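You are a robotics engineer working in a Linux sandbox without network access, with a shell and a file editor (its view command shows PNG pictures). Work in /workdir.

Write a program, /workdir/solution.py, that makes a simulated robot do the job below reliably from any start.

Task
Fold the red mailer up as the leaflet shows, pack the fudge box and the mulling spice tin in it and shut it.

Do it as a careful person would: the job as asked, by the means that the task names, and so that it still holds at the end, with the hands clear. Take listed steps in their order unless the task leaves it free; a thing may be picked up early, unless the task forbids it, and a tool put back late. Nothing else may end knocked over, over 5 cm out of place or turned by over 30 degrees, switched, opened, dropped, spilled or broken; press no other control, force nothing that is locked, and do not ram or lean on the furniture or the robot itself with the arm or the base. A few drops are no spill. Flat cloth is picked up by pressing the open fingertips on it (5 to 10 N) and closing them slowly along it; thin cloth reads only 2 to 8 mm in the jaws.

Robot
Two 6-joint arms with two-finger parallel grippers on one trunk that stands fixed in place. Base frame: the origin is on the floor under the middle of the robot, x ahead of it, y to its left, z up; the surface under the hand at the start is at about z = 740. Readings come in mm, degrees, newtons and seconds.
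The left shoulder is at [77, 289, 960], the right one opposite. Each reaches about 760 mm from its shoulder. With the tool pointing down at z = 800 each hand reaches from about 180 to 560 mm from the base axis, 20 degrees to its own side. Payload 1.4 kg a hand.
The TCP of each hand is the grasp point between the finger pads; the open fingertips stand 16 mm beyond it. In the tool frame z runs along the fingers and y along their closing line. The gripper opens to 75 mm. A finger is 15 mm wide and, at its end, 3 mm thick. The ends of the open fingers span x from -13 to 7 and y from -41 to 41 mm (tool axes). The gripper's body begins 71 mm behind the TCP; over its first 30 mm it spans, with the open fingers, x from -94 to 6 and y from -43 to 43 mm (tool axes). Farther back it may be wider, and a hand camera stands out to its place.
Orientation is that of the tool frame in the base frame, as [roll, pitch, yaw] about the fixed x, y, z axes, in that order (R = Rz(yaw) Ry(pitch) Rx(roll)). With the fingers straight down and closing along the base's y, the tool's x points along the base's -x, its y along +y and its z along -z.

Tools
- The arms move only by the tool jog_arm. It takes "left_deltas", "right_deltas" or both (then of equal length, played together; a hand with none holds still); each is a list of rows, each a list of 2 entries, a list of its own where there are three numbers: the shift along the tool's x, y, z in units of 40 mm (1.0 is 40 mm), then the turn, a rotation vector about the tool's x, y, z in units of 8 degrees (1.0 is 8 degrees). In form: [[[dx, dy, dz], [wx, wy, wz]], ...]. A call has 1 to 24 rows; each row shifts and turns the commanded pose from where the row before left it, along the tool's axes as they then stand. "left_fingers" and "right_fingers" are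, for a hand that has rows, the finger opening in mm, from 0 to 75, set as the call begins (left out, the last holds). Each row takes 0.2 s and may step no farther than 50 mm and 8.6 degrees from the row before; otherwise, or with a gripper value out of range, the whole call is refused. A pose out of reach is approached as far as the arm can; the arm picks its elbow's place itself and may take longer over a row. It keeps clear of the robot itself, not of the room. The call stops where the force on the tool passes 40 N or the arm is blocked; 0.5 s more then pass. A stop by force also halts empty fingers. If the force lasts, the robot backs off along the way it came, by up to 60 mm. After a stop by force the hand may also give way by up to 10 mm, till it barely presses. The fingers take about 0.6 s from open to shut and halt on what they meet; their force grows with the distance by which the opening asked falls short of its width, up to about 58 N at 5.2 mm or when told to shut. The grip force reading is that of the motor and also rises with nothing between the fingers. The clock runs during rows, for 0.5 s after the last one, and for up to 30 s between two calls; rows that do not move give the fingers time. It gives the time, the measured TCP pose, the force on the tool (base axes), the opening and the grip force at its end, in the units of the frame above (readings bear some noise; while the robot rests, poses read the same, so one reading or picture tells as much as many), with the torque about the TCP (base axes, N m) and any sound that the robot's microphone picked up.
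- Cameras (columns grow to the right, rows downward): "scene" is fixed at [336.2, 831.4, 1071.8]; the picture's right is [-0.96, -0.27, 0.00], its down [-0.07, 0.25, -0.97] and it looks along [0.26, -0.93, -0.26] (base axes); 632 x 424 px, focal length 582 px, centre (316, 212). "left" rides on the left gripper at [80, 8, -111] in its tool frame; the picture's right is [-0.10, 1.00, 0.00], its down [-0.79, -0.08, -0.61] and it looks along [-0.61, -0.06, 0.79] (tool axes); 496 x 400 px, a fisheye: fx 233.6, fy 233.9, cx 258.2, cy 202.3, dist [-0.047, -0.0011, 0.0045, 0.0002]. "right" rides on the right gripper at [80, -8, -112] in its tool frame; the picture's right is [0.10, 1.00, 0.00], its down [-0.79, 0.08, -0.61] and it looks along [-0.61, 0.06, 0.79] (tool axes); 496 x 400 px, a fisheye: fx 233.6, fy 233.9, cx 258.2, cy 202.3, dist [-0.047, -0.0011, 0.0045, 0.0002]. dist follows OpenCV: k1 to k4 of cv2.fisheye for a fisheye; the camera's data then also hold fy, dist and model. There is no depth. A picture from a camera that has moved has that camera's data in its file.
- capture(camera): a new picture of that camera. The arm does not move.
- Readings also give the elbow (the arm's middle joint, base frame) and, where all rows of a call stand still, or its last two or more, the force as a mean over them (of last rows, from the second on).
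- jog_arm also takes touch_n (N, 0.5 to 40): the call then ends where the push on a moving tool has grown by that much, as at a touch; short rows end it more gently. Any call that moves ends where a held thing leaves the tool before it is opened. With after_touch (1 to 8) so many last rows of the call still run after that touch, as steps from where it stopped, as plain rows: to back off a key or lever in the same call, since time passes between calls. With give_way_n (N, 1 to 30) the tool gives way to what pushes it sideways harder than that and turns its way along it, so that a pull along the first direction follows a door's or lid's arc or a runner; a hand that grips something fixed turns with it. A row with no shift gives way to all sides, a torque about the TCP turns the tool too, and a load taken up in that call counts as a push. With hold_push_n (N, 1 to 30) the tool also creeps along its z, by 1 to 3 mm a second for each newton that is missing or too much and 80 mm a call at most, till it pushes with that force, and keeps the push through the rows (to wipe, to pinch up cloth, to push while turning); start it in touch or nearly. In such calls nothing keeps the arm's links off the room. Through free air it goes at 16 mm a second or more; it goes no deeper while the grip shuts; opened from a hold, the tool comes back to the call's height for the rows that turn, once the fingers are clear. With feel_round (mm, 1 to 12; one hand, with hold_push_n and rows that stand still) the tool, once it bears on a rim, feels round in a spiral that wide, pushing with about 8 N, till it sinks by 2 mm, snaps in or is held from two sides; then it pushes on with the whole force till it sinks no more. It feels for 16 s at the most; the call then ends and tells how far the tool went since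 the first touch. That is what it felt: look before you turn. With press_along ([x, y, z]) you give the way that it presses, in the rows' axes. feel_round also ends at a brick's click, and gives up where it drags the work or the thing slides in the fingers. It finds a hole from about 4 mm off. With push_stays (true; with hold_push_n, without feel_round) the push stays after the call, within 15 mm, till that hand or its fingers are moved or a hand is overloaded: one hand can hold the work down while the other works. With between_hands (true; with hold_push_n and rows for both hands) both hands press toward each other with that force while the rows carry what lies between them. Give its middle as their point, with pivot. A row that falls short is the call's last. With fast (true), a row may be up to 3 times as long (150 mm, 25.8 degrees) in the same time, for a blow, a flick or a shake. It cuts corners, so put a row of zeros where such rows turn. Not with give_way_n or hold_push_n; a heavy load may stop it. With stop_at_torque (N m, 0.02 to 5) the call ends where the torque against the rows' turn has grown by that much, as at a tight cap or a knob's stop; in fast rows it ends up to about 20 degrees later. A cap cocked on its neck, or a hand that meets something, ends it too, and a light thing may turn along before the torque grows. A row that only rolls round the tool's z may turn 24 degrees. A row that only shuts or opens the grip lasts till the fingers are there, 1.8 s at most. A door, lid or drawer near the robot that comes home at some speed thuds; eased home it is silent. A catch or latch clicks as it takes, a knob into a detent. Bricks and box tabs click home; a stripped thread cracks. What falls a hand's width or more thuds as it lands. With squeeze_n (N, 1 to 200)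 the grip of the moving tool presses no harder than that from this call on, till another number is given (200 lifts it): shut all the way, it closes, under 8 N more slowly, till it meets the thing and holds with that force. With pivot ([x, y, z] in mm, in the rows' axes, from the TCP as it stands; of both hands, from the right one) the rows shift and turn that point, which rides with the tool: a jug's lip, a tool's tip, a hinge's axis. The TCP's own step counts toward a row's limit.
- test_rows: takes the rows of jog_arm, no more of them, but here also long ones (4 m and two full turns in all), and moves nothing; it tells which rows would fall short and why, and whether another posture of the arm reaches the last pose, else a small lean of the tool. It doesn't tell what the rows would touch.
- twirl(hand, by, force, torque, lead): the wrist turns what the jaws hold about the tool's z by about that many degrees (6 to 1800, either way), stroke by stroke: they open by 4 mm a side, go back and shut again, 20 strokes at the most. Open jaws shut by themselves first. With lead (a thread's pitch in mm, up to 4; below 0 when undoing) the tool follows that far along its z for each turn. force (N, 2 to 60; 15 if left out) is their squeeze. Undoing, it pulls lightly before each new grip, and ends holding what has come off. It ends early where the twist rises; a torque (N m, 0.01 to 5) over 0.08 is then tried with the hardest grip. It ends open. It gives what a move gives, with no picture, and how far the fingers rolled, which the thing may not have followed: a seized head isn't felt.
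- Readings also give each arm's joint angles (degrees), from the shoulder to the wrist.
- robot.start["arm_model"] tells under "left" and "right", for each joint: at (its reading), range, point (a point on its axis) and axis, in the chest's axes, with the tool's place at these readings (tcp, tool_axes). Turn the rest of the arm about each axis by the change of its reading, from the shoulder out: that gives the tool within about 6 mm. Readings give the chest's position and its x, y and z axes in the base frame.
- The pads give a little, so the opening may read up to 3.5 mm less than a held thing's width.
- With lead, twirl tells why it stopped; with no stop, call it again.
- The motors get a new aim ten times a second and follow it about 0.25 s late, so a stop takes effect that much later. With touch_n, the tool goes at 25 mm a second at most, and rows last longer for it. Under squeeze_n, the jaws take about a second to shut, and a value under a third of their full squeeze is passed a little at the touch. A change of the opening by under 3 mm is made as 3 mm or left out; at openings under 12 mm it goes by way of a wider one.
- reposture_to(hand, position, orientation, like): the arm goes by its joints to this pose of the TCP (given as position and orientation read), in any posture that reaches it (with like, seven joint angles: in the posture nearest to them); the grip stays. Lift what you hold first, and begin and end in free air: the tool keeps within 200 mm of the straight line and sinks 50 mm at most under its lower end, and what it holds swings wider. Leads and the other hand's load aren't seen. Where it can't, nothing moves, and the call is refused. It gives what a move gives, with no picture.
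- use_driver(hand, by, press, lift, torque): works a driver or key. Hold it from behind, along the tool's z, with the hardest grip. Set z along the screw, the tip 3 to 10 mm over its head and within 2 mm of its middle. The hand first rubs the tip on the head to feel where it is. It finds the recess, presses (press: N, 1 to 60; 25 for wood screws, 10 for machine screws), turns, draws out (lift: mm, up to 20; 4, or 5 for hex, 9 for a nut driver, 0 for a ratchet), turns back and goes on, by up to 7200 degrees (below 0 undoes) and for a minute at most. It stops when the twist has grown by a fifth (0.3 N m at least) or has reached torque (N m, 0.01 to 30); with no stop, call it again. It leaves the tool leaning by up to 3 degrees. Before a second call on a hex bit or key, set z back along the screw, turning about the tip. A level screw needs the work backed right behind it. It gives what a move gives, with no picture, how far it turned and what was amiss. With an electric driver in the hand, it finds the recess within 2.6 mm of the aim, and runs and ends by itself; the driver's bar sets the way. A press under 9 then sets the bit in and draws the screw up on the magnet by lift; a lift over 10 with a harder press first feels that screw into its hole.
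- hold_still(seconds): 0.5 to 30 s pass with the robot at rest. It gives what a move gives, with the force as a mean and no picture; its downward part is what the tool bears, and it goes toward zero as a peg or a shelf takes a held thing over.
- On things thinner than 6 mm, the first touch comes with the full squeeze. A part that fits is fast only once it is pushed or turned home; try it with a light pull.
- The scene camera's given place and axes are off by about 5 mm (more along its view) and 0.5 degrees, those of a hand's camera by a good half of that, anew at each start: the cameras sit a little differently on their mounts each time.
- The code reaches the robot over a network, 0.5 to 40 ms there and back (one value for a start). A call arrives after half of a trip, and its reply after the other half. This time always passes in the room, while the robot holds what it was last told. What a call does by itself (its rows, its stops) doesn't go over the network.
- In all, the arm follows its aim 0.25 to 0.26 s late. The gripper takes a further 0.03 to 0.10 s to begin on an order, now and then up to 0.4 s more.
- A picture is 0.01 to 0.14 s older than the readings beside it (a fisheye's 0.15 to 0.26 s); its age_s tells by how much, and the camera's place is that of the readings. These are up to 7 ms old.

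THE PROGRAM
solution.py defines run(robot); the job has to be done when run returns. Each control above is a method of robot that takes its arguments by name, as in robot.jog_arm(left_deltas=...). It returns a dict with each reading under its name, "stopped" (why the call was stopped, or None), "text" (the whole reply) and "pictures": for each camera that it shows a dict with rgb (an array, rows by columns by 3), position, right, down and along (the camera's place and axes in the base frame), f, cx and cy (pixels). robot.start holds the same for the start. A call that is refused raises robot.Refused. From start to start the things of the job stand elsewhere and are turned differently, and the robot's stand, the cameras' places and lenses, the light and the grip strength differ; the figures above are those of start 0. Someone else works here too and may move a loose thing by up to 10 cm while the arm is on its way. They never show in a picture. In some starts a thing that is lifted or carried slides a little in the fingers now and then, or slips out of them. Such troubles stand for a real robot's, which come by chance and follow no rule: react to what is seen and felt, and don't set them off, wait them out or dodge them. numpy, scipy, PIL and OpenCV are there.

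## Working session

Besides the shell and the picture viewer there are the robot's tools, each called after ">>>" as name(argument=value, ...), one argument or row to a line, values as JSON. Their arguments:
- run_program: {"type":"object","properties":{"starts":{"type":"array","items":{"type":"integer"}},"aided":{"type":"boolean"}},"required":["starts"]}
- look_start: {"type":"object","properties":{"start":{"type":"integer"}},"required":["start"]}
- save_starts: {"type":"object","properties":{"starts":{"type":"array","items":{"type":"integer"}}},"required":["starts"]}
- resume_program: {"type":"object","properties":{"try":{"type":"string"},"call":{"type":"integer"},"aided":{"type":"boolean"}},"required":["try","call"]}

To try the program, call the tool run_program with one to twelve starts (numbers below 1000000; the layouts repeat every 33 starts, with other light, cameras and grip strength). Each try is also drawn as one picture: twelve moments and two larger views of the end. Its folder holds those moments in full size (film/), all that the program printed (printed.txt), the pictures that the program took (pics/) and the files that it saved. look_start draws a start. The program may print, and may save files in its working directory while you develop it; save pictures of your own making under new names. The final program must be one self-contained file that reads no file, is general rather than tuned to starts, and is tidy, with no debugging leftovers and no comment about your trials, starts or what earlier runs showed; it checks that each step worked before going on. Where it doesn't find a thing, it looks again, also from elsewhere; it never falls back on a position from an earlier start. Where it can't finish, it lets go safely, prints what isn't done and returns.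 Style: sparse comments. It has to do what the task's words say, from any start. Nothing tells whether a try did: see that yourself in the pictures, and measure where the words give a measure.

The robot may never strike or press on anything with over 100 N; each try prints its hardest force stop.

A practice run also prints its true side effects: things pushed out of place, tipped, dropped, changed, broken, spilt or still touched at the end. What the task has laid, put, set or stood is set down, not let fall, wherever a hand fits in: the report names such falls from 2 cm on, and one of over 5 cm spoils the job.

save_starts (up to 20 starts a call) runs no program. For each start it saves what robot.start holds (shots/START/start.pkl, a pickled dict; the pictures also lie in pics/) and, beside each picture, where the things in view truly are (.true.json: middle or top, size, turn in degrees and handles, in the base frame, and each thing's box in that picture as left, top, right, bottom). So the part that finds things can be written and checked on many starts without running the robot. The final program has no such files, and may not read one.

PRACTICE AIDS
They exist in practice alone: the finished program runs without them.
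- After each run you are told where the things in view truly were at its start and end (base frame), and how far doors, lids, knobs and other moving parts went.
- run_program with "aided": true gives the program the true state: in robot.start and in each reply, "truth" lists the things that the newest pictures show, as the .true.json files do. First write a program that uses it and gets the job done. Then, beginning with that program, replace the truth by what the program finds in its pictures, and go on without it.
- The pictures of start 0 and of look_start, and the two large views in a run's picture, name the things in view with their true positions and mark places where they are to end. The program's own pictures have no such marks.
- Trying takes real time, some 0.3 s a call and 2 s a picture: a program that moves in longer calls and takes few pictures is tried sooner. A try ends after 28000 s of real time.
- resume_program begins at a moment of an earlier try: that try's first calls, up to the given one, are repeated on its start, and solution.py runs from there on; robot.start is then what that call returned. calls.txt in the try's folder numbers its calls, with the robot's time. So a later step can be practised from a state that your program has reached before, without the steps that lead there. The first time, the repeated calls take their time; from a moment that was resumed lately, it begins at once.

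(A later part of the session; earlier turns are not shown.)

```bash
cd /workdir; cat src/a_core.py
```

```text
import cv2
import numpy as np
from scipy.ndimage import map_coordinates
from scipy.optimize import least_squares
from scipy.spatial import ConvexHull
from scipy.spatial.transform import Rotation

HANDS = ('left', 'right')
SIDE = {'left': 1, 'right': -1}
OTHER = {'left': 'right', 'right': 'left'}
TABLE = 740.0
inv = np.linalg.inv
norm = np.linalg.norm


class Trouble(Exception):
    pass


# ---------------------------------------------------------------- geometry

def unit(v):
    v = np.asarray(v, float)
    return v / norm(v)


def pose(p=(0, 0, 0), R=None):
    M = np.eye(4)
    M[:3, 3] = p
    if R is not None:
        M[:3, :3] = R
    return M


def rot(axis, deg):
    c, s = np.cos(np.radians(deg)), np.sin(np.radians(deg))
    if axis == 'x':
        return np.array([[1, 0, 0], [0, c, -s], [0, s, c]])
    if axis == 'y':
        return np.array([[c, 0, s], [0, 1, 0], [-s, 0, c]])
    return np.array([[c, -s, 0], [s, c, 0], [0, 0, 1]])


def turn(v):
    return cv2.Rodrigues(np.radians(np.asarray(v, float)))[0]


def turn_of(R):
    return np.degrees(Rotation.from_matrix(R).as_rotvec())


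def nudge(v):
    return pose(v[:3], turn(v[3:6]))


def gap(A, B):
    return np.r_[A[:3, :3].T @ (B[:3, 3] - A[:3, 3]), turn_of(A[:3, :3].T @ B[:3, :3])]


def blend(A, B, t):
    return A @ nudge(gap(A, B) * t)


def apply(M, X):
    return np.asarray(X, float) @ M[:3, :3].T + M[:3, 3]


def planar(x, y, yaw):
    return pose([x, y, TABLE], rot('z', yaw))


def yaw_of(M):
    return np.degrees(np.arctan2(M[1, 0], M[0, 0]))


def wrap(a, period=360):
    return (a + period / 2) % period - period / 2


DOWN = np.diag([-1., 1., -1.])
TIP = (0, 0, 16)


def lean(azimuth, tilt, roll=0):
    """Fingers tilted from straight down toward the azimuth."""
    return rot('z', azimuth) @ rot('y', -tilt) @ DOWN @ rot('z', roll)


def facing(camera, azimuth=0, tilt=0):
    """The camera's side toward one azimuth, then the fingers tilted toward the other."""
    return lean(azimuth, tilt, azimuth + 180 - camera)


def put(p, R, point=TIP):
    """Tool pose that has the tool's point at p."""
    return pose(np.asarray(p, float) - R @ np.asarray(point, float), R)


# ---------------------------------------------------------------- kinematics

LOW = np.array([-148, -88, 2, -88, 2, -118.])
HIGH = np.array([173, 118, 175, 88, 178, 118.])
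STIFFNESS = np.array([80, 80, 80, 10, 10, 10.])
UPPER, FORE, WRIST, HAND = 264.0, 252.2, 74.0, np.array([44, 0, 166.6])


def links(h, q):
    """Points and axes of the six joints, and the TCP pose."""
    s = SIDE[h]
    R = rot('z', -s * q[0])
    a, b, c = np.radians([q[1], q[1] + q[2] - 13.76, q[1] + q[2] + q[3]])
    steps = np.array([[0, 0, 0], [20, 0, 0], [UPPER * np.sin(a), 0, UPPER * np.cos(a)],
                      [FORE * np.sin(b), 0, FORE * np.cos(b)], [WRIST * np.sin(c), 0, WRIST * np.cos(c)], [0, 0, 0]])
    points = np.array([60, 300 * s, 960.]) + np.cumsum(steps, 0) @ R.T
    P = R @ rot('y', np.degrees(c))
    H = P @ rot('x', -s * (q[4] - 90)) @ rot('z', -s * q[5])
    axes = np.array([[0, 0, -s], R[:, 1], R[:, 1], R[:, 1], -s * P[:, 0], -s * H[:, 2]])
    return points, axes, pose(points[5] + H @ HAND, H)


def forward(h, q):
    return links(h, q)[2]


def inverse(h, P):
    """Joint angles for a TCP pose, and how far they are from their limits."""
    s = SIDE[h]
    R = P[:3, :3]
    w = P[:3, 3] - R @ HAND - [60, 300 * s, 960.]
    yaw = np.degrees(np.arctan2(w[1], w[0]))
    z = R[:, 2] @ rot('z', yaw)
    pitch = np.degrees(np.arctan2(z[0], z[2])) % 360
    side = np.degrees(np.arcsin(np.clip(-z[1], -1, 1)))
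    roll = yaw_of((rot('z', yaw) @ rot('y', pitch) @ rot('x', side)).T @ R)
    out = np.hypot(w[0], w[1]) - 20 - WRIST * np.sin(np.radians(pitch))
    up = w[2] - WRIST * np.cos(np.radians(pitch))
    far = np.hypot(out, up)
    bend = np.arccos(np.clip((far ** 2 - UPPER ** 2 - FORE ** 2) / (2 * UPPER * FORE), -1, 1))
    q1 = np.degrees(np.arctan2(out, up) - np.arctan2(FORE * np.sin(bend), UPPER + FORE * np.cos(bend)))
    q2 = np.degrees(bend) + 13.76
    q = np.array([-s * yaw, q1, q2, pitch - q1 - q2, 90 - s * side, -s * roll])
    return q, min((q - LOW).min(), (HIGH - q).min(), (UPPER + FORE - far) / 2)


def torques(h, q, force, point=TIP):
    points, axes, P = links(h, q)
    return (np.cross(apply(P, point) - points, force) * axes).sum(1) / 1000


def weight_torques(h, q):
    points, axes, P = links(h, q)
    masses = ((1.2, points[1:3].mean(0), 2), (1.0, points[2:4].mean(0), 3), (1.3, apply(P, [-44, 0, -130]), 6))
    tau = np.zeros(6)
    for m, c, n in masses:
        d = c - points[:n]
        tau[:n] += 0.00981 * m * (d[:, 0] * axes[:n, 1] - d[:, 1] * axes[:n, 0])
    return tau


# ---------------------------------------------------------------- cameras

def camera_pose(pic):
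    U, _, V = np.linalg.svd(np.column_stack([pic['right'], pic['down'], pic['along']]))
    return pose(pic['position'], U @ V)


def distort(t, k):
    return 1 + t * t * (k[0] + t * t * (k[1] + t * t * (k[2] + t * t * k[3])))


def project(pic, C, X):
    Y = (np.asarray(X, float) - C[:3, 3]) @ C[:3, :3]
    if 'dist' in pic:
        r = np.hypot(Y[..., 0], Y[..., 1]) + 1e-9
        t = np.minimum(np.arctan2(r, Y[..., 2]), 1.6)
        k = t * distort(t, pic['dist']) / r
    else:
        k = 1 / np.maximum(Y[..., 2], 1e-3)
    return np.stack([pic['cx'] + pic['f'] * k * Y[..., 0], pic['cy'] + pic.get('fy', pic['f']) * k * Y[..., 1]], -1)


def rays(pic, C, uv):
    uv = np.asarray(uv, float)
    x, y = (uv[..., 0] - pic['cx']) / pic['f'], (uv[..., 1] - pic['cy']) / pic.get('fy', pic['f'])
    d = np.hypot(x, y) + 1e-9
    t = np.arctan(d)
    if 'dist' in pic:
        for _ in range(8):
            t = d / distort(t, pic['dist'])
    return np.stack([np.sin(t) * x / d, np.sin(t) * y / d, np.cos(t)], -1) @ C[:3, :3].T


def on_plane(pic, C, uv, z):
    v = rays(pic, C, uv)
    return C[:3, 3] + v * ((z - C[2, 3]) / v[..., 2])[..., None]


def sample(img, uv):
    return map_coordinates(img, [uv[..., 1], uv[..., 0]], order=1, mode='constant', cval=0)


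def fingertip_pixel(pic, guess):
    x0, y0 = int(guess[0]) - 20, int(guess[1]) - 20
    w = cv2.resize(pic['rgb'][y0:y0 + 50, x0:x0 + 40, 0].astype(np.float32), None, fx=4, fy=4,
                   interpolation=cv2.INTER_CUBIC)
    labels = cv2.connectedComponents((w < np.percentile(w[150:], 15) + 35).astype(np.uint8))[1]
    ys, xs = np.nonzero(labels == np.bincount(labels[-8:].ravel(), minlength=2)[1:].argmax() + 1)
    if not len(ys) or ys.min() < 25 or ys.min() > 150:
        return None
    y, x = ys.min(), xs[ys <= ys.min() + 1].mean()
    column = w[:, int(x)]
    light, dark = np.median(column[y - 24:y - 10]), np.median(column[y + 4:y + 14])
    y += 6
    while y > 0 and column[y] < (light + dark) / 2:
        y -= 1
    return np.array([x0 + (x + .5) / 4 - .5, y0 + (y + 1) / 4 - .5]) if light - dark > 45 else None


# ---------------------------------------------------------------- arms

# Joint offsets, camera on its mount, shoulder mount, give of the joints under load, backlash.
CAL_MEAN = np.r_[np.zeros(12), 3, 0, 0, 0, -.9, 0, .15, .06, .02, .3, .5, .3, .08, 0, 0, .15, .08, .1]
CAL_SPREAD = np.r_[1, 1.2, 1.2, 2.5, 2.5, 2.5, .4, .4, .8, .35, .35, .35, 10, 6, 3, .4, .7, .4,
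                   .02, .03, .03, .15, .2, .02, .01, .01, .01, .08, .08, .01]


class Arm:
    """Relates the motors' readings to where the hand truly is."""

    def __init__(self, h, start):
        self.h = h
        self.cal = CAL_MEAN.copy()
        self.read(start)
        self.aim = self.reading.copy()
        self.goal = self.pose()
        self.mount = inv(self.reading) @ camera_pose(start['pictures'][h])
        self.given_mount = self.mount.copy()
        self.tips = []
        self.drag = np.array([[.27, .85, .55, .5, .5, .45]] * 2)
        self.load = np.zeros(6)
        self.push = (np.zeros(3), TIP)
        self.fingers = 75

    def read(self, reply):
        h = self.h
        self.reading = pose(reply[h + '_position'],
                            Rotation.from_euler('xyz', reply[h + '_orientation'], degrees=True).as_matrix())
        self.q = inverse(h, self.reading)[0]
        self.width, self.grip = reply[h + '_width'], reply[h + '_grip_force']
        self.force = np.array(reply.get(h + '_mean force', reply[h + '_wrist_force']), float)

    def pose(self, q=None, cal=None, load=0):
        q = self.q if q is None else q
        c = self.cal if cal is None else cal
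        tau = weight_torques(self.h, q) - load
        P = forward(self.h, q + c[:6] + c[18:24] * tau + c[24:30] * np.tanh(tau / .1))
        shoulder = np.array([60, 300 * SIDE[self.h], 920.])
        return pose(shoulder + c[12:15], turn(c[15:18])) @ pose(-shoulder) @ P

    def now(self):
        return self.pose(load=self.load)

    def miss(self, point=TIP):
        return apply(self.goal, point) - apply(self.now(), point)

    def camera(self, q=None, cal=None, load=None):
        c = self.cal if cal is None else cal
        return self.pose(q, c, self.load if load is None else load) @ self.mount @ nudge(c[6:12])

    def solve(self, P, load=0):
        Q = P
        for _ in range(3):
            q, margin = inverse(self.h, Q)
            Q = forward(self.h, q) @ inv(self.pose(q, load=load)) @ P
        return inverse(self.h, Q)

    def sight_tips(self, pic):
        """The open fingertips in the picture fix the camera's place on its mount."""
        X = np.array([[5.2, s * (self.width / 2 + 1.8), 16] for s in (-1, 1)])
        seen = [fingertip_pixel(pic, u) for u in project(pic, self.given_mount, X)]
        if self.width < 70 or any(u is None for u in seen):
            return
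        fit = least_squares(lambda v: np.r_[(project(pic, pose(v) @ self.given_mount, X) - seen).ravel(), v / 8],
                            np.zeros(3))
        if fit.cost < 2:
            self.tips.append(fit.x)
            self.mount = pose(np.median(self.tips, 0)) @ self.given_mount


class Hands:
    """Moves both arms along true poses, making up for the joints' friction and softness."""

    def __init__(self, robot):
        self.robot = robot
        self.arm = {h: Arm(h, robot.start) for h in HANDS}
        self.reply = robot.start
        self.sounds = []

    def take(self, reply):
        self.reply = reply
        for arm in self.arm.values():
            arm.read(reply)
        return reply

    def picture(self, name):
        pic = dict(self.robot.capture(camera=name)['pictures'][name])
        pic['name'] = name
        if name in HANDS:
            arm = self.arm[name]
            pic.update(q=arm.q.copy(), load=arm.load.copy(), width=arm.width)
        return pic

    def move(self, left=None, right=None, force=None, fingers=None, step=30, spin=7, wait=1, **options):
        """left, right: a pose or a list of them. force: {hand: (force or one per pose, tool point)} to exert."""
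        ways = {h: list(w) if isinstance(w, list) else [w] for h, w in zip(HANDS, (left, right)) if w is not None}
        force = force or {}
        for h in force:
            ways.setdefault(h, [self.arm[h].goal])
        count = max(map(len, ways.values()))
        ways = {h: [self.arm[h].goal] + w + w[-1:] * (count - len(w)) for h, w in ways.items()}
        poses, marks = {h: [] for h in ways}, []
        for i in range(count):
            gaps = [gap(w[i], w[i + 1]) for w in ways.values()]
            n = max(1, int(np.ceil(max(max(norm(g[:3]) / step, norm(g[3:]) / spin) for g in gaps) - 1e-6)))
            marks += [i - 1 + (j + 1) / n for j in range(n)]
            for h, w in ways.items():
                poses[h] += [blend(w[i], w[i + 1], (j + 1) / n) for j in range(n)]
        aims, heading = {}, {}
        for h in poses:
            pushes, point = force.get(h, (np.zeros(3), TIP))
            pushes = np.atleast_2d(pushes)
            pushes = np.column_stack([np.interp(marks, range(len(pushes)), f) for f in pushes.T])
            aims[h], heading[h] = self.aims_for(h, poses[h], pushes, point)
        if not self.send(aims, wait, fingers or {}, options):
            return False
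        for h in poses:
            arm = self.arm[h]
            arm.goal = poses[h][-1]
            if not arm.load.any():
                lag = (inverse(h, arm.aim)[0] - arm.q) * heading[h]
                for j in np.nonzero(heading[h] * (lag < 2.5))[0]:
                    k = int(heading[h][j] > 0)
                    arm.drag[k, j] += .6 * (np.clip(lag[j], .1, 1.6) - arm.drag[k, j])
        return True

    def grip(self, h, opening, wait=4, **options):
        """Sets the fingers while the arm keeps its aim."""
        return self.send({h: [self.arm[h].aim]}, wait, {h: opening}, options)

    def aims_for(self, h, poses, pushes, point):
        arm = self.arm[h]
        q_at, aims, heading = arm.q.copy(), [], np.zeros(6)
        for P, push in zip(poses, pushes):
            q, margin = arm.solve(P)
            load = torques(h, q, push, point)
            if load.any():
                q, margin = arm.solve(P, load)
            if margin < -3:
                raise Trouble('a pose is out of the %s arm\'s reach' % h)
            moving = np.abs(q - q_at) > .08
            heading = np.sign(q - q_at) * moving
            q_at = np.where(moving, q, q_at)
            q = q + heading * np.where(heading > 0, arm.drag[1], arm.drag[0]) + np.degrees(load / STIFFNESS)
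            q = np.clip(q, LOW + .5, HIGH - .5)
            q[2] = max(q[2], 17)
            aims.append(forward(h, q))
        arm.load, arm.push = load, (push, point)
        return aims, heading

    def send(self, aims, wait, fingers, options):
        for h, opening in fingers.items():
            options[h + '_fingers'] = self.arm[h].fingers = float(np.clip(opening, 0, 75))
            aims.setdefault(h, [self.arm[h].aim] * len(next(iter(aims.values()))))
        rows = {h: [] for h in aims}
        last = {h: self.arm[h].aim for h in aims}
        for i in range(len(next(iter(aims.values())))):
            gaps = [gap(last[h], aims[h][i]) for h in aims]
            n = int(np.ceil(max(max(norm(g[:3]) / 48, norm(g[3:]) / 8.4, 1e-6) for g in gaps)))
            for h in aims:
                rows[h] += [blend(last[h], aims[h][i], (j + 1) / n) for j in range(n)]
                last[h] = aims[h][i]
        rows = {h: r + r[-1:] * wait for h, r in rows.items()}
        for first in range(0, len(next(iter(rows.values()))), 24):
            for h in rows:
                arm, deltas = self.arm[h], []
                for P in rows[h][first:first + 24]:
                    g = gap(arm.aim, P)
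                    deltas.append([(g[:3] / 40).tolist(), (g[3:] / 8).tolist()])
                    arm.aim = P
                options[h + '_deltas'] = deltas
            reply = self.take(self.robot.jog_arm(**options))
            short = [h for h in rows if h + ' hand out of reach' in reply['text']]
            for h in rows if reply['stopped'] else short:
                self.restart(h, h in short)
            if reply['stopped'] or short:
                return False
        return True

    def restart(self, h, unsure):
        """After a call that was cut short the aim is where the arm stands."""
        arm = self.arm[h]
        arm.aim, arm.load, arm.push = arm.reading.copy(), np.zeros(6), (np.zeros(3), TIP)
        if unsure:
            try:
                self.take(self.robot.reposture_to(hand=h, position=self.reply[h + '_position'],
                                                  orientation=self.reply[h + '_orientation']))
            except self.robot.Refused:
                pass
        arm.goal = arm.now()

    def settle(self, *hands, within=1.0, point=TIP):
        """Repeats the last goal till the fingertips are there."""
        for _ in range(4):
            off = [h for h in hands if norm(self.arm[h].miss(point)) > within]
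            if not off or not self.move(**{h: self.arm[h].goal for h in off}, wait=0):
                break

    def insist(self, h, along, point=TIP, within=1.0, most=14, tries=4):
        """Pushes harder or less along these directions till the fingertip is at its goal."""
        arm, along = self.arm[h], np.atleast_2d(along)
        for _ in range(tries):
            miss = along @ arm.miss(point)
            if norm(miss) < within:
                return True
            J = np.array([torques(h, arm.q, d, point) for d in along])
            push = arm.push[0] + np.linalg.solve(1000 * (J / STIFFNESS) @ J.T, miss) @ along
            if not self.move(force={h: (push * min(1, most / norm(push)), point)}):
                return False
        return norm(along @ arm.miss(point)) < 2 * within
```

```bash
cd /workdir; cat src/b_shapes.py src/c_mailer.py src/f_skills.py
```

```text
# ---------------------------------------------------------------- the robot's bulk

def hull(points):
    h = ConvexHull(points)
    return np.asarray(points, float)[h.vertices], np.unique(h.equations.round(6), axis=0)


def block(lo, hi):
    return [[x, y, z] for x in (lo[0], hi[0]) for y in (lo[1], hi[1]) for z in (lo[2], hi[2])]


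def prism(x, z0, z1, r):
    return [[x + r * np.cos(a), r * np.sin(a), z] for a in np.arange(8) * np.pi / 4 for z in (z0, z1)]


FINGER = np.array([[x, y, z] for x, z, t in ((6, 16, 3), (-6, 16, 3), (-20, 0, 5), (-45, -28, 8), (6, -45, 23), (6, -60, 23),
                                             (-45, -60, 23)) for y in (0, t)], float)
FINGER_HULLS = {s: hull(FINGER * [1, s, 1]) for s in (-1, 1)}
BODY_HULLS = [hull(p) for p in (
    block((-94, -43, -90), (6, 43, -60)), block((-97, -43, -60), (-45, 43, -48)), prism(-44, -90, -195, 31),
    block((-15, -14, -126), (75, 14, -112)), block((72, -22, -135), (104, 22, -103)))]


def hand_hulls(opening):
    parts = []
    for s, (corners, planes) in FINGER_HULLS.items():
        shift = np.array([0, s * opening / 2, 0])
        parts.append((corners + shift, np.c_[planes[:, :3], planes[:, 3] - planes[:, :3] @ shift]))
    return parts + BODY_HULLS


def arm_balls(h, q, opening):
    """Centres and radii of balls that cover the arm, from the shoulder out."""
    points, axes, P = links(h, q)
    out = SIDE[h] * axes[4]
    along = lambda a, b, n, r: np.c_[np.linspace(a, b, n), np.full(n, r)]
    w = opening / 2
    hand = np.array([[-44, 0, -166, 33], [-44, 0, -135, 31], [-44, 0, -105, 31], [10, 0, -119, 12], [35, 0, -119, 12],
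                     [60, 0, -119, 12], [88, 0, -119, 22]]
                    + [[x, y, -75, 30] for x in (-18, -70) for y in (-22, 22)]
                    + [[x, s * (w + y), z, r] for s in (-1, 1)
                       for x, y, z, r in ((-10, 8, -42, 20), (-40, 5, -45, 18), (-8, 3, -14, 15), (0, 2, 8, 8))], float)
    hand[:, :3] = apply(P, hand[:, :3])
    return np.r_[along(points[1], points[2], 6, 42), along(points[2], points[3], 7, 36),
                 along(points[3] + 45 * out, points[4] + 78 * out, 3, 35), hand]


def ball_gap(a, b):
    return (norm(a[:, None, :3] - b[None, :, :3], axis=2) - a[:, None, 3] - b[None, :, 3]).min()


def stand_gap(h, balls):
    """Room to the robot's platform, its pole and the arm's own upper part."""
    b = balls[9:]
    d = np.maximum(np.abs(b[:, :3] - [30, 0, 812]) - [138, 405, 48], 0)
    own = np.r_[balls[:9], [[60, 300 * SIDE[h], z, 45] for z in (880, 920, 960)]]
    return min((norm(d, axis=1) - b[:, 3]).min(), (np.hypot(b[:, 0] + 32, b[:, 1]) - b[:, 3] - 35).min(),
               ball_gap(own, balls[16:]))


def hull_gaps(P, opening, points):
    """Distance of each point from the fingers and from the hand's body."""
    X = apply(inv(P), points)
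    d = np.array([(X @ planes[:, :3].T + planes[:, 3]).max(1) for _, planes in hand_hulls(opening)])
    return d[:2].min(0), d[2:].min(0)


# ---------------------------------------------------------------- the mailer
# Its frame: x to the right, y toward the lid, z up from the table. Outlines are those of the flat blank.

OUT = {'left': -1, 'right': 1}


def both_sides(half):
    return half + [(-x, y) for x, y in half[::-1]]


PANELS = {  # parent, a point on the crease, the way out from it, outline
    'base': (None, (0, 0), (0, 0), both_sides([(93.3, -56.5), (93.3, 56.5)])),
    'front wall': ('base', (0, -56.5), (0, -1), both_sides([(0, -109), (8, -112), (11, -120), (90, -120), (90, -56.5)])),
    'back wall': ('base', (0, 56.5), (0, 1), both_sides([(90, 56.5), (90, 119.4)])),
    'lid': ('back wall', (0, 119.4), (0, 1), both_sides([(82, 119.4), (82, 229)])),
    'tuck flap': ('lid', (0, 229), (0, 1), both_sides([(77, 229), (77, 266), (72, 279), (59, 284)]))}
EAR = [(90, 61), (141, 61), (141, 103.5), (116, 116.5), (90, 116.5)]
for _side, _s in OUT.items():
    for _name, _parent, _x, _outline in (
            ('front ear', 'front wall', 90, [(x, -y) for x, y in EAR[::-1]]),
            ('back ear', 'back wall', 90, EAR),
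            ('outer wall', 'base', 93.3, [(93.3, -58), (156.3, -58), (156.3, 58), (93.3, 58)]),
            ('wall top', _side + ' outer wall', 156.3, [(156.3, -53), (163.1, -52.5), (163.1, 52.5), (156.3, 53)]),
            ('inner wall', _side + ' wall top', 163.1, [(163.1, -52.5), (223.5, -51), (223.5, 51), (163.1, 52.5)]),
            ('lid wing', 'lid', 82, [(82, 122), (100, 127), (120, 146), (134, 170), (134, 203), (82, 221)])):
        PANELS[_side + ' ' + _name] = (_parent, (_s * _x, 0), (_s, 0), [(_s * x, y) for x, y in _outline[::_s]])


def dots(outline, spacing=7):
    corners = np.array(outline, float)
    rim = [np.linspace(a, b, int(norm(b - a) / 4) + 2)[:-1] for a, b in zip(corners, np.roll(corners, -1, 0))]
    lo, hi = corners.min(0), corners.max(0)
    inside = [(x, y) for x in np.arange(lo[0], hi[0], spacing) for y in np.arange(lo[1], hi[1], spacing)
              if cv2.pointPolygonTest(corners.astype(np.float32), (x, y), True) > 2]
    flat = np.vstack(rim + [np.reshape(inside, (-1, 2))])
    return np.c_[flat, np.full(len(flat), 1.5)]


DOTS = {name: dots(panel[3]) for name, panel in PANELS.items()}


def frames(angles):
    """Where each panel of the flat blank is when the creases stand at these angles."""
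    F = {'base': np.eye(4)}
    for name, (parent, at, out, _) in PANELS.items():
        if parent:
            R = turn(np.array([out[1], -out[0], 0.]) * angles.get(name, 0))
            at = np.array([*at, 1.5])
            F[name] = F[parent] @ pose(at - R @ at, R)
    return F


def card_dots(angles, without=()):
    return np.vstack([apply(M, DOTS[name]) for name, M in frames(angles).items() if name not in without])


# ---------------------------------------------------------------- folding

UP = np.array([0, 0, 1.])


REST = {h: pose([290, 370 * SIDE[h], 930], DOWN) for h in HANDS}


def raised(P, dz):
    return pose([0, 0, dz]) @ P


def crease_moment(length, angle, rest=0):
    """N mm with which a crease of this length resists."""
    return length / 30 * np.clip(angle - rest, 0, 12 + .4 * max(angle - 12, 0))


def touching(R, opening, tip, panel, M, spot, back_off=True):
    """Hand pose with the fingertip on the panel's outer face at the spot, or its side on the panel's edge."""
    normal = M[:3, 2]
    P = put(apply(M, [*spot, 0]), R, tip)
    card = apply(M, DOTS[panel])
    for d in np.arange(0, 30, .5):
        if hull_gaps(pose(-d * normal) @ P, opening, card)[0].min() > 1:
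            break
    return pose(-d * normal) @ P


def tilted(camera, x=0, y=0):
    """The camera's side toward an azimuth, the fingers tilted by so many degrees toward x and y."""
    return facing(camera, np.degrees(np.arctan2(y, x)), np.hypot(x, y))


def on_panel(name, angle, point, **others):
    """A point of the flat blank when this panel stands at the angle, and the way into its outer face."""
    M = frames({name: angle, **{k.replace('_', ' '): v for k, v in others.items()}})[name]
    return apply(M, point), M[:3, 2]


DRAG_SPOTS = [(s * x, y) for s in (-1, 1) for x, y in ((114, -86), (114, 86), (106, 185))]


def stroke(h, points, camera):
    """Poses that take the fingertip through these points, as far as the arm has room."""
    poses, balls = [], []
    for p in points:
        d = p[:2] - [60, 300 * SIDE[h]]
        azimuth = np.degrees(np.arctan2(d[1], d[0]))
        P = put(p, facing(azimuth + 180 + camera, azimuth, np.clip((norm(d) - 420) / 3.5, 0, 40)))
        q, margin = inverse(h, P)
        b = arm_balls(h, q, 0)
        if margin < 8 or stand_gap(h, b) < 15:
            break
        poses.append(P)
        balls.append(b)
    return poses, balls


class Folder:
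    def __init__(self, hands, B):
        self.hands, self.B, self.angles = hands, B, {}
        self.things = np.zeros((0, 3))

    def obstacles(self):
        return np.r_[apply(self.B, card_dots(self.angles)), self.things]

    def room(self, h, P, opening, points, other=True):
        """Least room, in mm or degrees, that the arm has in this pose."""
        arm, mate = self.hands.arm[h], self.hands.arm[OTHER[h]]
        q, margin = inverse(h, P)
        balls = arm_balls(h, q, opening)
        gaps = [3 * margin, stand_gap(h, balls) + 8, min(apply(P, c)[:, 2].min() for c, _ in hand_hulls(opening)) - TABLE]
        if other:
            gaps.append(ball_gap(balls, arm_balls(mate.h, mate.q, mate.width)) + 4)
        near = points[norm(points - apply(P, [0, 0, -90]), axis=1) < 190]
        if len(near):
            gaps.append(np.min(hull_gaps(P, opening, near)))
        few = points[::6]
        return min(min(gaps), ball_gap(balls[6:16], np.c_[few, np.zeros(len(few))]))

    def travel(self, h, goal, opening=None, want=18):
        """Takes the hand through free air to a pose in the base frame."""
        arm, points = self.hands.arm[h], self.obstacles()
        start, wide = arm.goal, max(arm.width, opening or 0)
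        want = min(want, min(self.room(h, P, wide, points) for P in (start, goal)) - 2)

        def through(*poses):
            qs = [inverse(h, P)[0] for P in poses]
            way = []
            for a, b, P, Q in zip(qs, qs[1:], poses, poses[1:]):
                n = int(max(norm(gap(P, Q)[:3]) / 35, np.abs(b - a).max() / 7)) + 1
                for t in np.arange(1, n + 1) / n:
                    J = forward(h, a + (b - a) * t)
                    J[:3, 3] += apply(P, TIP) * (1 - t) + apply(Q, TIP) * t - apply(J, TIP)
                    way.append(J if t < 1 else Q)
            return way

        lift = lambda P, z: raised(P, max(0, TABLE + z - P[2, 3]))
        back = lambda P: P @ pose([0, 0, -70])
        rest = REST[h]
        routes = [(), *((lift(start, z), lift(goal, z)) for z in (110, 190)), (back(start), back(goal)),
                  *((lift(back(start), z), lift(back(goal), z)) for z in (150, 290)),
                  (lift(start, 150), rest, lift(goal, 150)), (back(start), rest, back(goal)),
                  (lift(start, 290), raised(rest, 80), lift(goal, 290))]
        best = (-np.inf, None)
        for route in routes:
            way, least = through(start, *route, goal), np.inf
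            for P in way:
                least = min(least, self.room(h, P, wide, points))
                if least <= best[0]:
                    break
            best = max(best, (least, way), key=lambda b: b[0])
            if least >= want:
                break
        if best[0] < want - 2: say('travel', h, 'room', round(best[0]), 'want', round(want))
        if best[0] < min(want, 0) - 8:
            raise Trouble('no clear way for the %s hand' % h)
        fingers = {} if opening is None else {h: opening}
        return self.hands.move(**{h: best[1]}, fingers=fingers, step=45, spin=8.3, squeeze_n=200)

    def reach(self, h, P, opening=None):
        return self.travel(h, self.B @ P, opening)

    def rest(self, h):
        return self.travel(h, REST[h])

    def go(self, h, poses, force=None, point=TIP, opening=None, **options):
        """Moves one hand; poses and forces are in the mailer's frame."""
        poses = [self.B @ P for P in (poses if isinstance(poses, list) else [poses])]
        if force is not None:
            options['force'] = {h: (np.asarray(force, float) @ self.B[:3, :3].T, point)}
        if opening is not None:
            options['fingers'] = {h: opening}
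        return self.hands.move(**{h: poses}, **options)

    def at(self, h):
        return inv(self.B) @ self.hands.arm[h].now()

    def hold(self, h, spot, R, opening=60, newtons=16):
        """Presses the base down with both fingertips."""
        P = put([*spot, 3 + 6 * abs(R[2, 0])], R)
        self.reach(h, raised(P, 20), opening)
        self.go(h, raised(P, 8), wait=0)
        self.go(h, raised(P, -1), step=5, wait=0)
        self.go(h, P, force=-newtons * UP)

    def unhold(self, h, clear=70):
        P = inv(self.B) @ self.hands.arm[h].goal
        self.go(h, [raised(P, 4), raised(P, clear)], wait=0)

    def pinch_up(self, h, spot, out, sideways, roll, press=18, squeeze=14):
        """Stands one fingertip on the spot, pinches the flap's edge with the other and rolls it up."""
        arm, out = self.hands.arm[h], unit([*out, 0])
        crease = np.cross(out, UP)
        R = turn(out * sideways) @ facing(180 if out[1] else -90)
        standing = lambda width: (0, -np.sign(R[:, 1] @ out) * width / 2, 16)
        rolled = lambda p, a, width=75: put(p, turn(crease * a) @ R, standing(width))
        p = np.array([*spot, 3 + abs(sideways) / 10])
        self.reach(h, rolled(p + 35 * UP, -2.8), 75)
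        self.go(h, rolled(p + 10 * UP, -2.8), wait=2)
        self.hands.settle(h)
        self.go(h, rolled(p - 2 * UP, -2.8), step=5, wait=0)
        self.go(h, rolled(p, -2.8), force=-press * UP, point=standing(75))
        self.hands.grip(h, 0, wait=8, squeeze_n=squeeze)
        tip = standing(arm.width)
        show(self.hands,'pinched',self.B,[h],tip)
        p[:2] = apply(self.at(h), tip)[:2]
        self.go(h, [rolled(p, a, arm.width) for a in np.linspace(3, roll, 7)], force=-press * UP, point=tip, spin=8, wait=0)
        show(self.hands,'rolled',self.B,[h],tip)
        self.go(h, [raised(self.at(h), z) for z in (8, 20, 45)], opening=75, step=30, wait=0)

    def drag(self, goal, press=8, step=15):
        """Drags the flat blank toward a pose under one or two fingertips."""
        hands, B = self.hands, self.B
        about, by = np.array([0, 45, 3.]), wrap(yaw_of(goal) - yaw_of(B))
        shift = apply(goal, about) - apply(B, about)
        count = int(max(norm(shift) / 25, abs(by) / 8)) + 1
        course = [pose(apply(B, about) + shift * t, rot('z', by * t)) @ pose(-apply(B, about)) @ B
                  for t in np.arange(count + 1) / count]
        ways = {h: [] for h in HANDS}
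        for h in HANDS:
            for spot in DRAG_SPOTS:
                options = [stroke(h, [apply(M, (*spot, 3)) for M in course], a) for a in (0, -50, 50, -100, 100)]
                poses, balls = max(options, key=lambda o: len(o[0]))
                if len(poses) > 1:
                    ways[h].append((np.array(spot), poses, balls))
        plans = []
        for a, left, left_balls in ways['left']:
            for b, right, right_balls in ways['right']:
                n = 0
                while n < min(len(left), len(right)) and norm(a - b) > 200 and ball_gap(left_balls[n], right_balls[n]) > 30:
                    n += 1
                if n > 1:
                    plans.append((n + norm(a - b) / 1000, dict(left=left[:n], right=right[:n]), a, b))
        if not plans:
            raise Trouble('the blank cannot be moved')
        _, way, a, b = max(plans, key=lambda plan: plan[0])
        say('drag', a, b, len(way['left']), 'of', count + 1)
        for h in way:
            self.travel(h, raised(way[h][0], 25), 0)
        hands.move(**{h: [raised(w[0], 8), raised(w[0], -1)] for h, w in way.items()}, step=7, wait=0)
        hands.move(force={h: (-press * UP, TIP) for h in way})
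        pushes = {h: (press * (.55 * np.array([unit(apply(Q, TIP) - apply(P, TIP)) for P, Q in zip(w, w[1:])]) - UP), TIP)
                  for h, w in way.items()}
        hands.move(**{h: w[1:] for h, w in way.items()}, force=pushes, step=step)
        self.B = course[len(way['left']) - 1]
        show(hands, 'dragged', self.B)
        hands.move(**{h: [raised(hands.arm[h].now(), z) for z in (3, 40)] for h in way})
```

```bash
cd /workdir; cat dev/dv.py dev/walls.py dev/sides.py dev/e13.py dev/mk.sh dev/log.sh dev/v.py
```

```text
# ================================================================ DEV
import os, pickle, glob, time, traceback
np.set_printoptions(precision=1, suppress=True, linewidth=220)
_lf = None
def say(*a):
    global _lf
    if _lf is None: _lf = open('log.txt', 'w')
    print(*a, file=_lf, flush=True)
class Spy:
    def __init__(s, robot):
        s.r = robot; s.start = robot.start; s.Refused = robot.Refused; s.n = 0; s.truth = {}; s.pics = []; s.note(robot.start); s.tag=None
    def note(s, r):
        for t in r.get('truth', []) or []: s.truth[t['name'].replace('red mailer ', '')] = dict(t, n=s.n)
    def __getattr__(s, k):
        def f(**kw):
            r = getattr(s.r, k)(**kw); s.n += 1; s.note(r)
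            extra = [l[:200] for l in r['text'].split('\n') if l and not l.startswith(('time', 'left_', 'right_', 'chest', 'stops so far')) and 'joints allow' not in l]
            if extra and k not in ('capture','test_rows'): say('   !', s.n, extra)
            return r
        return f
SHORT = {'front wall':'F','back wall':'B','left front ear':'lfe','right front ear':'rfe','left back ear':'lbe','right back ear':'rbe','left outer wall':'lo','right outer wall':'ro','left wall top':'lt','right wall top':'rt','left inner wall':'li','right inner wall':'ri','lid':'L','left lid wing':'lw','right lid wing':'rw','tuck flap':'T'}
def angles_text(spy):
    return ' '.join(f"{SHORT.get(n,n)}={t['now']:.0f}{'' if t['n']==spy.n else '?'}" for n, t in sorted(spy.truth.items()) if abs(t.get('now', 0)) > .6)
PIV={'front wall':(0,-56.5),'back wall':(0,56.5),'lid':(0,119.4),'tuck flap':(0,229)}
for _h,_s in OUT.items(): PIV.update({_h+' outer wall':(93.3*_s,0),_h+' wall top':(156.3*_s,0),_h+' inner wall':(163.1*_s,0),_h+' front ear':(90*_s,-88.8),_h+' back ear':(90*_s,88.8),_h+' lid wing':(82.2*_s,172.7)})
def true_angles(spy): return {n:t['now'] for n,t in spy.truth.items() if n in PANELS}
def true_box(spy):
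    m = spy.truth['red mailer']; F=frames(true_angles(spy)); a=[[0,0]]; b=[m['centre'][:2]]
    for n,t in spy.truth.items():
        if n in PIV and t['n']==m['n']: a.append(apply(F[n],[*PIV[n],1.5])[:2]); b.append(t['pivot'][:2])
    a=np.array(a); b=np.array(b)
    o=least_squares(lambda v:np.r_[(a@rot('z',v[2])[:2,:2].T+v[:2]-b).ravel(),v[2]-m['yaw']],[*m['centre'][:2],m['yaw']],loss='soft_l1')
    return planar(*o.x)
def show(H, tag, B, hs=HANDS, point=TIP):
    spy = H.robot; o = f'[{spy.n}] {tag:8s}'; I = inv(B)
    for h in hs:
        a = H.arm[h]; o += f" {h[0]}:{apply(I @ a.now(), point)} e{apply(I @ a.now(), point) - apply(I @ a.goal, point)} f{I[:3,:3]@a.push[0]} w{a.width:.1f} g{a.grip:.0f}"
    m = spy.truth.get('red mailer')
    say(o, '|', angles_text(spy), '|', *((gap(B,true_box(spy))[[0,1,5]], m['centre'][2]-741, m['tilt']) if m else ()))
def snap(H, cam, tag):
    p = H.picture(cam); cv2.imwrite(f'{tag}_{cam}.png', p['rgb'][:, :, ::-1]); return p
def checkpoint(H, name, **extra):
    spy = H.robot; H.robot = None; r = H.reply; H.reply = {k: v for k, v in r.items() if k != 'pictures'}
    pickle.dump(dict(H=H.__dict__ | dict(arm={h: a.__dict__ for h, a in H.arm.items()}), n=spy.n, truth=spy.truth, extra=extra), open(f'cp_{name}.pkl', 'wb')); H.robot = spy
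    say('CHECKPOINT', name, os.path.basename(os.getcwd()), spy.n)
def restore(robot, run, name):
    d = pickle.load(open(f'/workdir/runs/{run}/cp_{name}.pkl', 'rb')); spy = Spy(robot); spy.n = d['n']; spy.truth = d['truth'] | spy.truth
    H = Hands.__new__(Hands); H.__dict__.update(d['H']); H.robot = spy
    for h in HANDS:
        a = Arm.__new__(Arm); a.push=(np.zeros(3),TIP); a.__dict__.update(H.arm[h]); H.arm[h] = a
    return H, d['extra']
def sync(W):
    W.B=true_box(W.hands.robot); W.angles=true_angles(W.hands.robot)
def fold_back(W,peak=162):
    H=W.hands
    W.hold('right',(0,-30),tilted(180,4,33),0,16)
    def at(t,r,tilt):
        p,n=on_panel('back wall',t,(0,56.5+r,-3)); return put(p,tilted(180,8,-tilt)),n*crease_moment(180,t,W.angles['back wall'])/r
    t0=W.angles['back wall']
    P=at(t0,200,80)[0]; P=raised(P,-14); P[2,3]=max(P[2,3],42)
    W.reach('left',pose([0,70,0])@P,0); W.go('left',P); show(H,'under',W.B)
    for k in [(max(t0,34),185,80),(43,130,80),(54,70,72),(72,52,62),(90,50,55),(110,50,47),(127,50,40)]:
        P,f=at(*k); W.go('left',P,force=f,step=20); show(H,'b%d'%k[0],W.B)
    P=inv(W.B)@H.arm['right'].goal
    W.go('right',[raised(P,4),P@pose([0,0,-70]),pose([0,-90,-10])@P@pose([0,0,-110])]); show(H,'left',W.B)
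    for k in [(145,50,35),(peak,50,30)]:
        P,f=at(*k); W.go('left',P,force=f,step=10); show(H,'b%d'%k[0],W.B)
    H.insist('left',W.B[:3,:3]@unit(f)); show(H,'insist',W.B); snap(H,'scene','back')
    W.go('left',[at(t,50,tl)[0] for t,tl in ((140,35),(115,45),(90,55),(70,62))],step=15); W.go('left',pose([0,50,20])@W.at('left')); show(H,'done',W.B)

def fold_front(W,peak=150):
    H=W.hands; t0=W.angles['front wall']; tb=W.angles['back wall']
    p,n=on_panel('back wall',tb,(10,56.5+12,-4)); S=put(p,tilted(180,3,-50))
    W.reach('left',pose([0,25,10])@S,0); W.go('left',S,step=10)
    R=tilted(180,0,10); edge=on_panel('front wall',t0,(0,-120,0))[0]
    W.reach('right',put([25,edge[1]-22,60],R),0); W.go('right',put([25,edge[1]-16,min(edge[2]-12,40)],R)); show(H,'ready',W.B)
    def push(t,p,r):
        n=on_panel('front wall',t,(0,0,0))[1]; f=n*crease_moment(180,t,t0)/r
        if t<90: f=np.array([0,crease_moment(180,t,t0)/(r*np.sin(np.radians(t))),0])
        P=put([25,*p],R); stop=np.array([0,-f[1] if t<140 else 0,0])
        H.move(left=W.B@S,right=W.B@P,force={'right':(W.B[:3,:3]@f,TIP),'left':(W.B[:3,:3]@stop,TIP)},step=12); show(H,'f%d'%t,W.B); return f
    for t,p,r in ((45,(-98,24),62),(60,(-82,32),60),(90,(-61,45),50),(120,(-36,44),50),(135,(-25,38),50),(peak,on_panel('front wall',peak,(0,-56.5-50,-3))[0][1:],50)):
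        if t>t0+8: f=push(t,p,r)
    H.insist('right',W.B[:3,:3]@unit(f),most=18); show(H,'insist',W.B); snap(H,'scene','front')
    W.go('right',[put([25,*p],R) for p in ((-30,42),(-62,52),(-90,60),(-100,90))],step=15)
    W.go('left',pose([0,40,25])@S); show(H,'done',W.B)


def wall_grasp(x,camera,leaning,angle,depth=36):
    M=frames({'front wall':angle})['front wall']@inv(frames({'front wall':90})['front wall'])
    return M@put([x,-56.5,1.5+depth],tilted(camera,leaning,0))
def take_wall(W,h,x,camera,leaning):
    H=W.hands; P=wall_grasp(x,camera,leaning,W.angles['front wall'])
    up=-frames(W.angles)['front wall'][:3,1]
    W.reach(h,pose(45*up)@P,36); W.go(h,P,step=15); H.settle(h); H.grip(h,0,wait=7,squeeze_n=30); show(H,'took',W.B,[h])
    W.held=(x,camera,leaning)
def carry(W,h,G,angle):
    H=W.hands; B=W.B; P=wall_grasp(*W.held,angle); by=wrap(yaw_of(G)-yaw_of(B))
    H.move(**{h:[planar(*(B[:2,3]+(G-B)[:2,3]*t),yaw_of(B)+by*t)@P for t in np.linspace(0,1,9)]},step=25,spin=6); H.settle(h); W.B=G; show(H,'carried',G,[h])
def drop_wall(W,h):
    H=W.hands; W.go(h,inv(W.B)@H.arm[h].goal); H.grip(h,40,squeeze_n=200); W.go(h,[raised(W.at(h),z) for z in (40,70)])
def mirrored(s,p,o,point=TIP):
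    return put([s*p[0],p[1],p[2]],tilted(o[0] if s>0 else 180-o[0],s*o[1],o[2]),point)
EAR_WAY={'front':(35,[(-12,(-88,-25,16)),(40,(-88,-25,15)),(85,(-88,-29,18)),(125,(-94,-38,16)),(157,(-96,-35,2))]),
         'back':(18,[(-14,(-86,-63,3)),(40,(-114,-47,4)),(85,(-135,-31,18)),(125,(-145,-15,25)),(157,(-135,5,38))])}
def fold_ear(W,side,which,peak=157):
    H=W.hands; s=OUT[side]; name=f'{side} {which} ear'; r,keys=EAR_WAY[which]; y=(56.5+r)*(1 if which=='back' else -1)
    def at(t,force=True):
        o=[np.interp(t,[k[0] for k in keys],[k[1][i] for k in keys]) for i in range(3)]
        M=frames({**W.angles,name:t})[name]; P=mirrored(s,(0,0,0),o); P=put(apply(M,(s*130,y,-4)),P[:3,:3])
        return P,M[:3,2]*crease_moment(55,t,W.angles.get(name,0))/40
    t0=W.angles.get(name,0)-12
    P=at(t0)[0]; W.reach(side,P@pose([0,0,-55]),0); W.go(side,P); show(H,'ready',W.B)
    for t in (15,40,65,85,105,125,142,peak):
        P,f=at(t); W.go(side,P,force=f,step=12); show(H,'e%d'%t,W.B,[side])
    H.insist(side,W.B[:3,:3]@unit(f),most=6); show(H,'insist',W.B); snap(H,'scene',which)
    P=at(peak-8)[0]; W.go(side,[P,raised(P,25),raised(P,60)],step=15); show(H,'done',W.B)
def fold_side(W,side):
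    H=W.hands; s=OUT[side]; o=OTHER[side]; G=W.at(o)
    edge=pose([-s*93.3,0,0]); tip=lambda a:edge@pose(R=rot('y',-s*a))@inv(edge)@G
    W.reach(side,mirrored(s,(255,-14,25),(-90,-60,9)),0)
    W.go(o,[tip(a) for a in (3,5,7)],force=-4*UP,step=8,spin=3); show(H,'tilted',W.B)
    W.go(side,[mirrored(s,(235,-14,12),(-90,-60,9)),mirrored(s,(203,-14,12),(-90,-60,9))],step=20)
    W.go(o,[tip(a) for a in (5,3,0)],force=-4*UP,step=8,spin=3); W.go(o,G,force=-9*UP); show(H,"under",W.B); sync(W); snap(H,'scene','under')
    for (a,b,c),r,w,ori,F in (((15,3,3),42,0,(-90,-62,9),.7),((30,8,8),42,0,(-90,-65,10),1),((48,17,16),42,0,(-90,-60,13),1.3),((65,28,26),42,0,(-90,-50,18),1.6),((78,37,34),40,25,(-90,-40,22),2),((88,45,42),38,52,(-90,-34,28),2.5)):
        M=frames({side+' outer wall':a,side+' wall top':b,side+' inner wall':c})[side+' inner wall']
        pt=(0,s*(w/2+1.5*(w>0)),16); P=put(apply(M,(s*(163.1+r),-14,-2)),mirrored(s,(0,0,0),ori)[:3,:3],pt)
        W.go(side,P,force=F*M[:3,2],point=pt,opening=w,step=12,wait=2); show(H,'s%d'%a,W.B,[side],pt)
    snap(H,'scene','fork'); snap(H,side,'fork')
    for z,w,tx,F in ((38,50,-22,2),(30,44,-12,2.5),(24,32,-5,2),(20,20,0,0)):
        pt=(0,-s*w/2,16); W.go(side,mirrored(s,(95,-14,z),(-90,tx,29),pt),force=-F*UP,point=pt,opening=w,step=6,wait=3); show(H,'z%d'%z,W.B,[side],pt)
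    W.go(side,mirrored(s,(90,-14,20),(-90,0,29)),wait=0); H.grip(side,0,wait=8,squeeze_n=25); show(H,'pinch',W.B); snap(H,'scene','pinch')
    H.grip(side,30,squeeze_n=200); show(H,'open',W.B); W.go(side,W.at(side)@pose([0,0,-70])); show(H,'away',W.B); snap(H,side,'side')
def right_back_wall(W,side):
    H=W.hands; s=OUT[side]; o=(-86,-63,3); at=lambda x,t,off:mirrored(s,on_panel('back wall',t,(x,56.5+26,-off))[0],o)
    t=W.angles['back wall']
    W.reach(side,at(150,t-14,14),0); W.go(side,at(80,t-14,14)); W.go(side,at(80,94,5),force=[0,-4,0],step=8); show(H,'upright',W.B,[side])
    W.go(side,[at(80,70,14),at(160,70,14)]); show(H,'off',W.B,[side])
def take_ears(W,side):
    H=W.hands; s=OUT[side]; at=lambda y,z:mirrored(s,(90,y,z),(-90,0,38))
    W.reach(side,at(0,75),30)
    for y0,z0 in ((24,32),(11,30)):
        W.go(side,at(y0,z0),step=15); H.settle(side); H.grip(side,0,wait=8,squeeze_n=7); show(H,'nipped',W.B,[side])
        W.go(side,at(10,15),force=-8*UP,step=4); show(H,'down',W.B,[side])
        if y0>20: W.go(side,W.at(side),force=0*UP,opening=24,squeeze_n=200); show(H,'let',W.B,[side])
    H.grip(side,0,wait=6,squeeze_n=45); show(H,'clamped',W.B,[side])
def run(robot):
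    H,x=restore(robot,'032_start2','rears'); spy=H.robot; W=Folder(H,true_box(spy)); sync(W)
    W.rest('right'); drop_wall(W,'left'); sync(W); W.rest('left')
    take_wall(W,'right',40,0,-35); W.go('right',wall_grasp(*W.held,85),force=-6*UP); sync(W)
    fold_ear(W,'left','back'); sync(W)
    fold_ear(W,'left','front'); sync(W)
    checkpoint(H,'ears',B=W.B)
    take_ears(W,'left'); sync(W); drop_wall(W,'right'); sync(W); show(H,'free',W.B)
    checkpoint(H,'clamped',B=W.B)
    fold_side(W,'right'); sync(W)
    checkpoint(H,'rside',B=W.B)
#!/bin/bash
cd /workdir; cat src/*.py dev/dv.py "$@" > solution.py
#!/bin/bash
cd /workdir; d=$(ls -d runs/${1:-}* | tail -1); echo $d; cat $d/log.txt; tail -15 $d/printed.txt
import sys,glob,os
sys.path.insert(0,'/workdir/dev')
from mont import mont
from PIL import Image
# usage: v.py run tag1 tag2 ... [crop=l,t,r,b] [cols=n] [w=px]
a=sys.argv[1:]; o=dict(x.split('=') for x in a if '=' in x); a=[x for x in a if '=' not in x]
runs=sorted(glob.glob('/workdir/runs/*'))
d=runs[-1] if a[0]=='-' else [r for r in runs if os.path.basename(r).startswith(a[0])][-1]
fs=[]
for t in a[1:]: fs+=sorted(glob.glob(f'{d}/{t}_*.png') or glob.glob(f'{d}/{t}.png') or glob.glob(f'{d}/{t}'),key=os.path.getmtime)
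ims=[]
for f in fs:
    im=Image.open(f).convert('RGB')
    if 'crop' in o and im.size[0]>600: im=im.crop(tuple(map(int,o['crop'].split(','))))
    if 'hcrop' in o and im.size[0]==496: im=im.crop(tuple(map(int,o['hcrop'].split(','))))
    ims.append(im.point(lambda v:int(255*(v/255)**.75)))
w=int(o.get('w',520)); cols=min(int(o.get('cols',3)),len(ims))
mont(ims,'/workdir/dev/a.png',cols,(w,int(w*ims[0].size[1]/ims[0].size[0])),[os.path.basename(f)[:-4] for f in fs])
```

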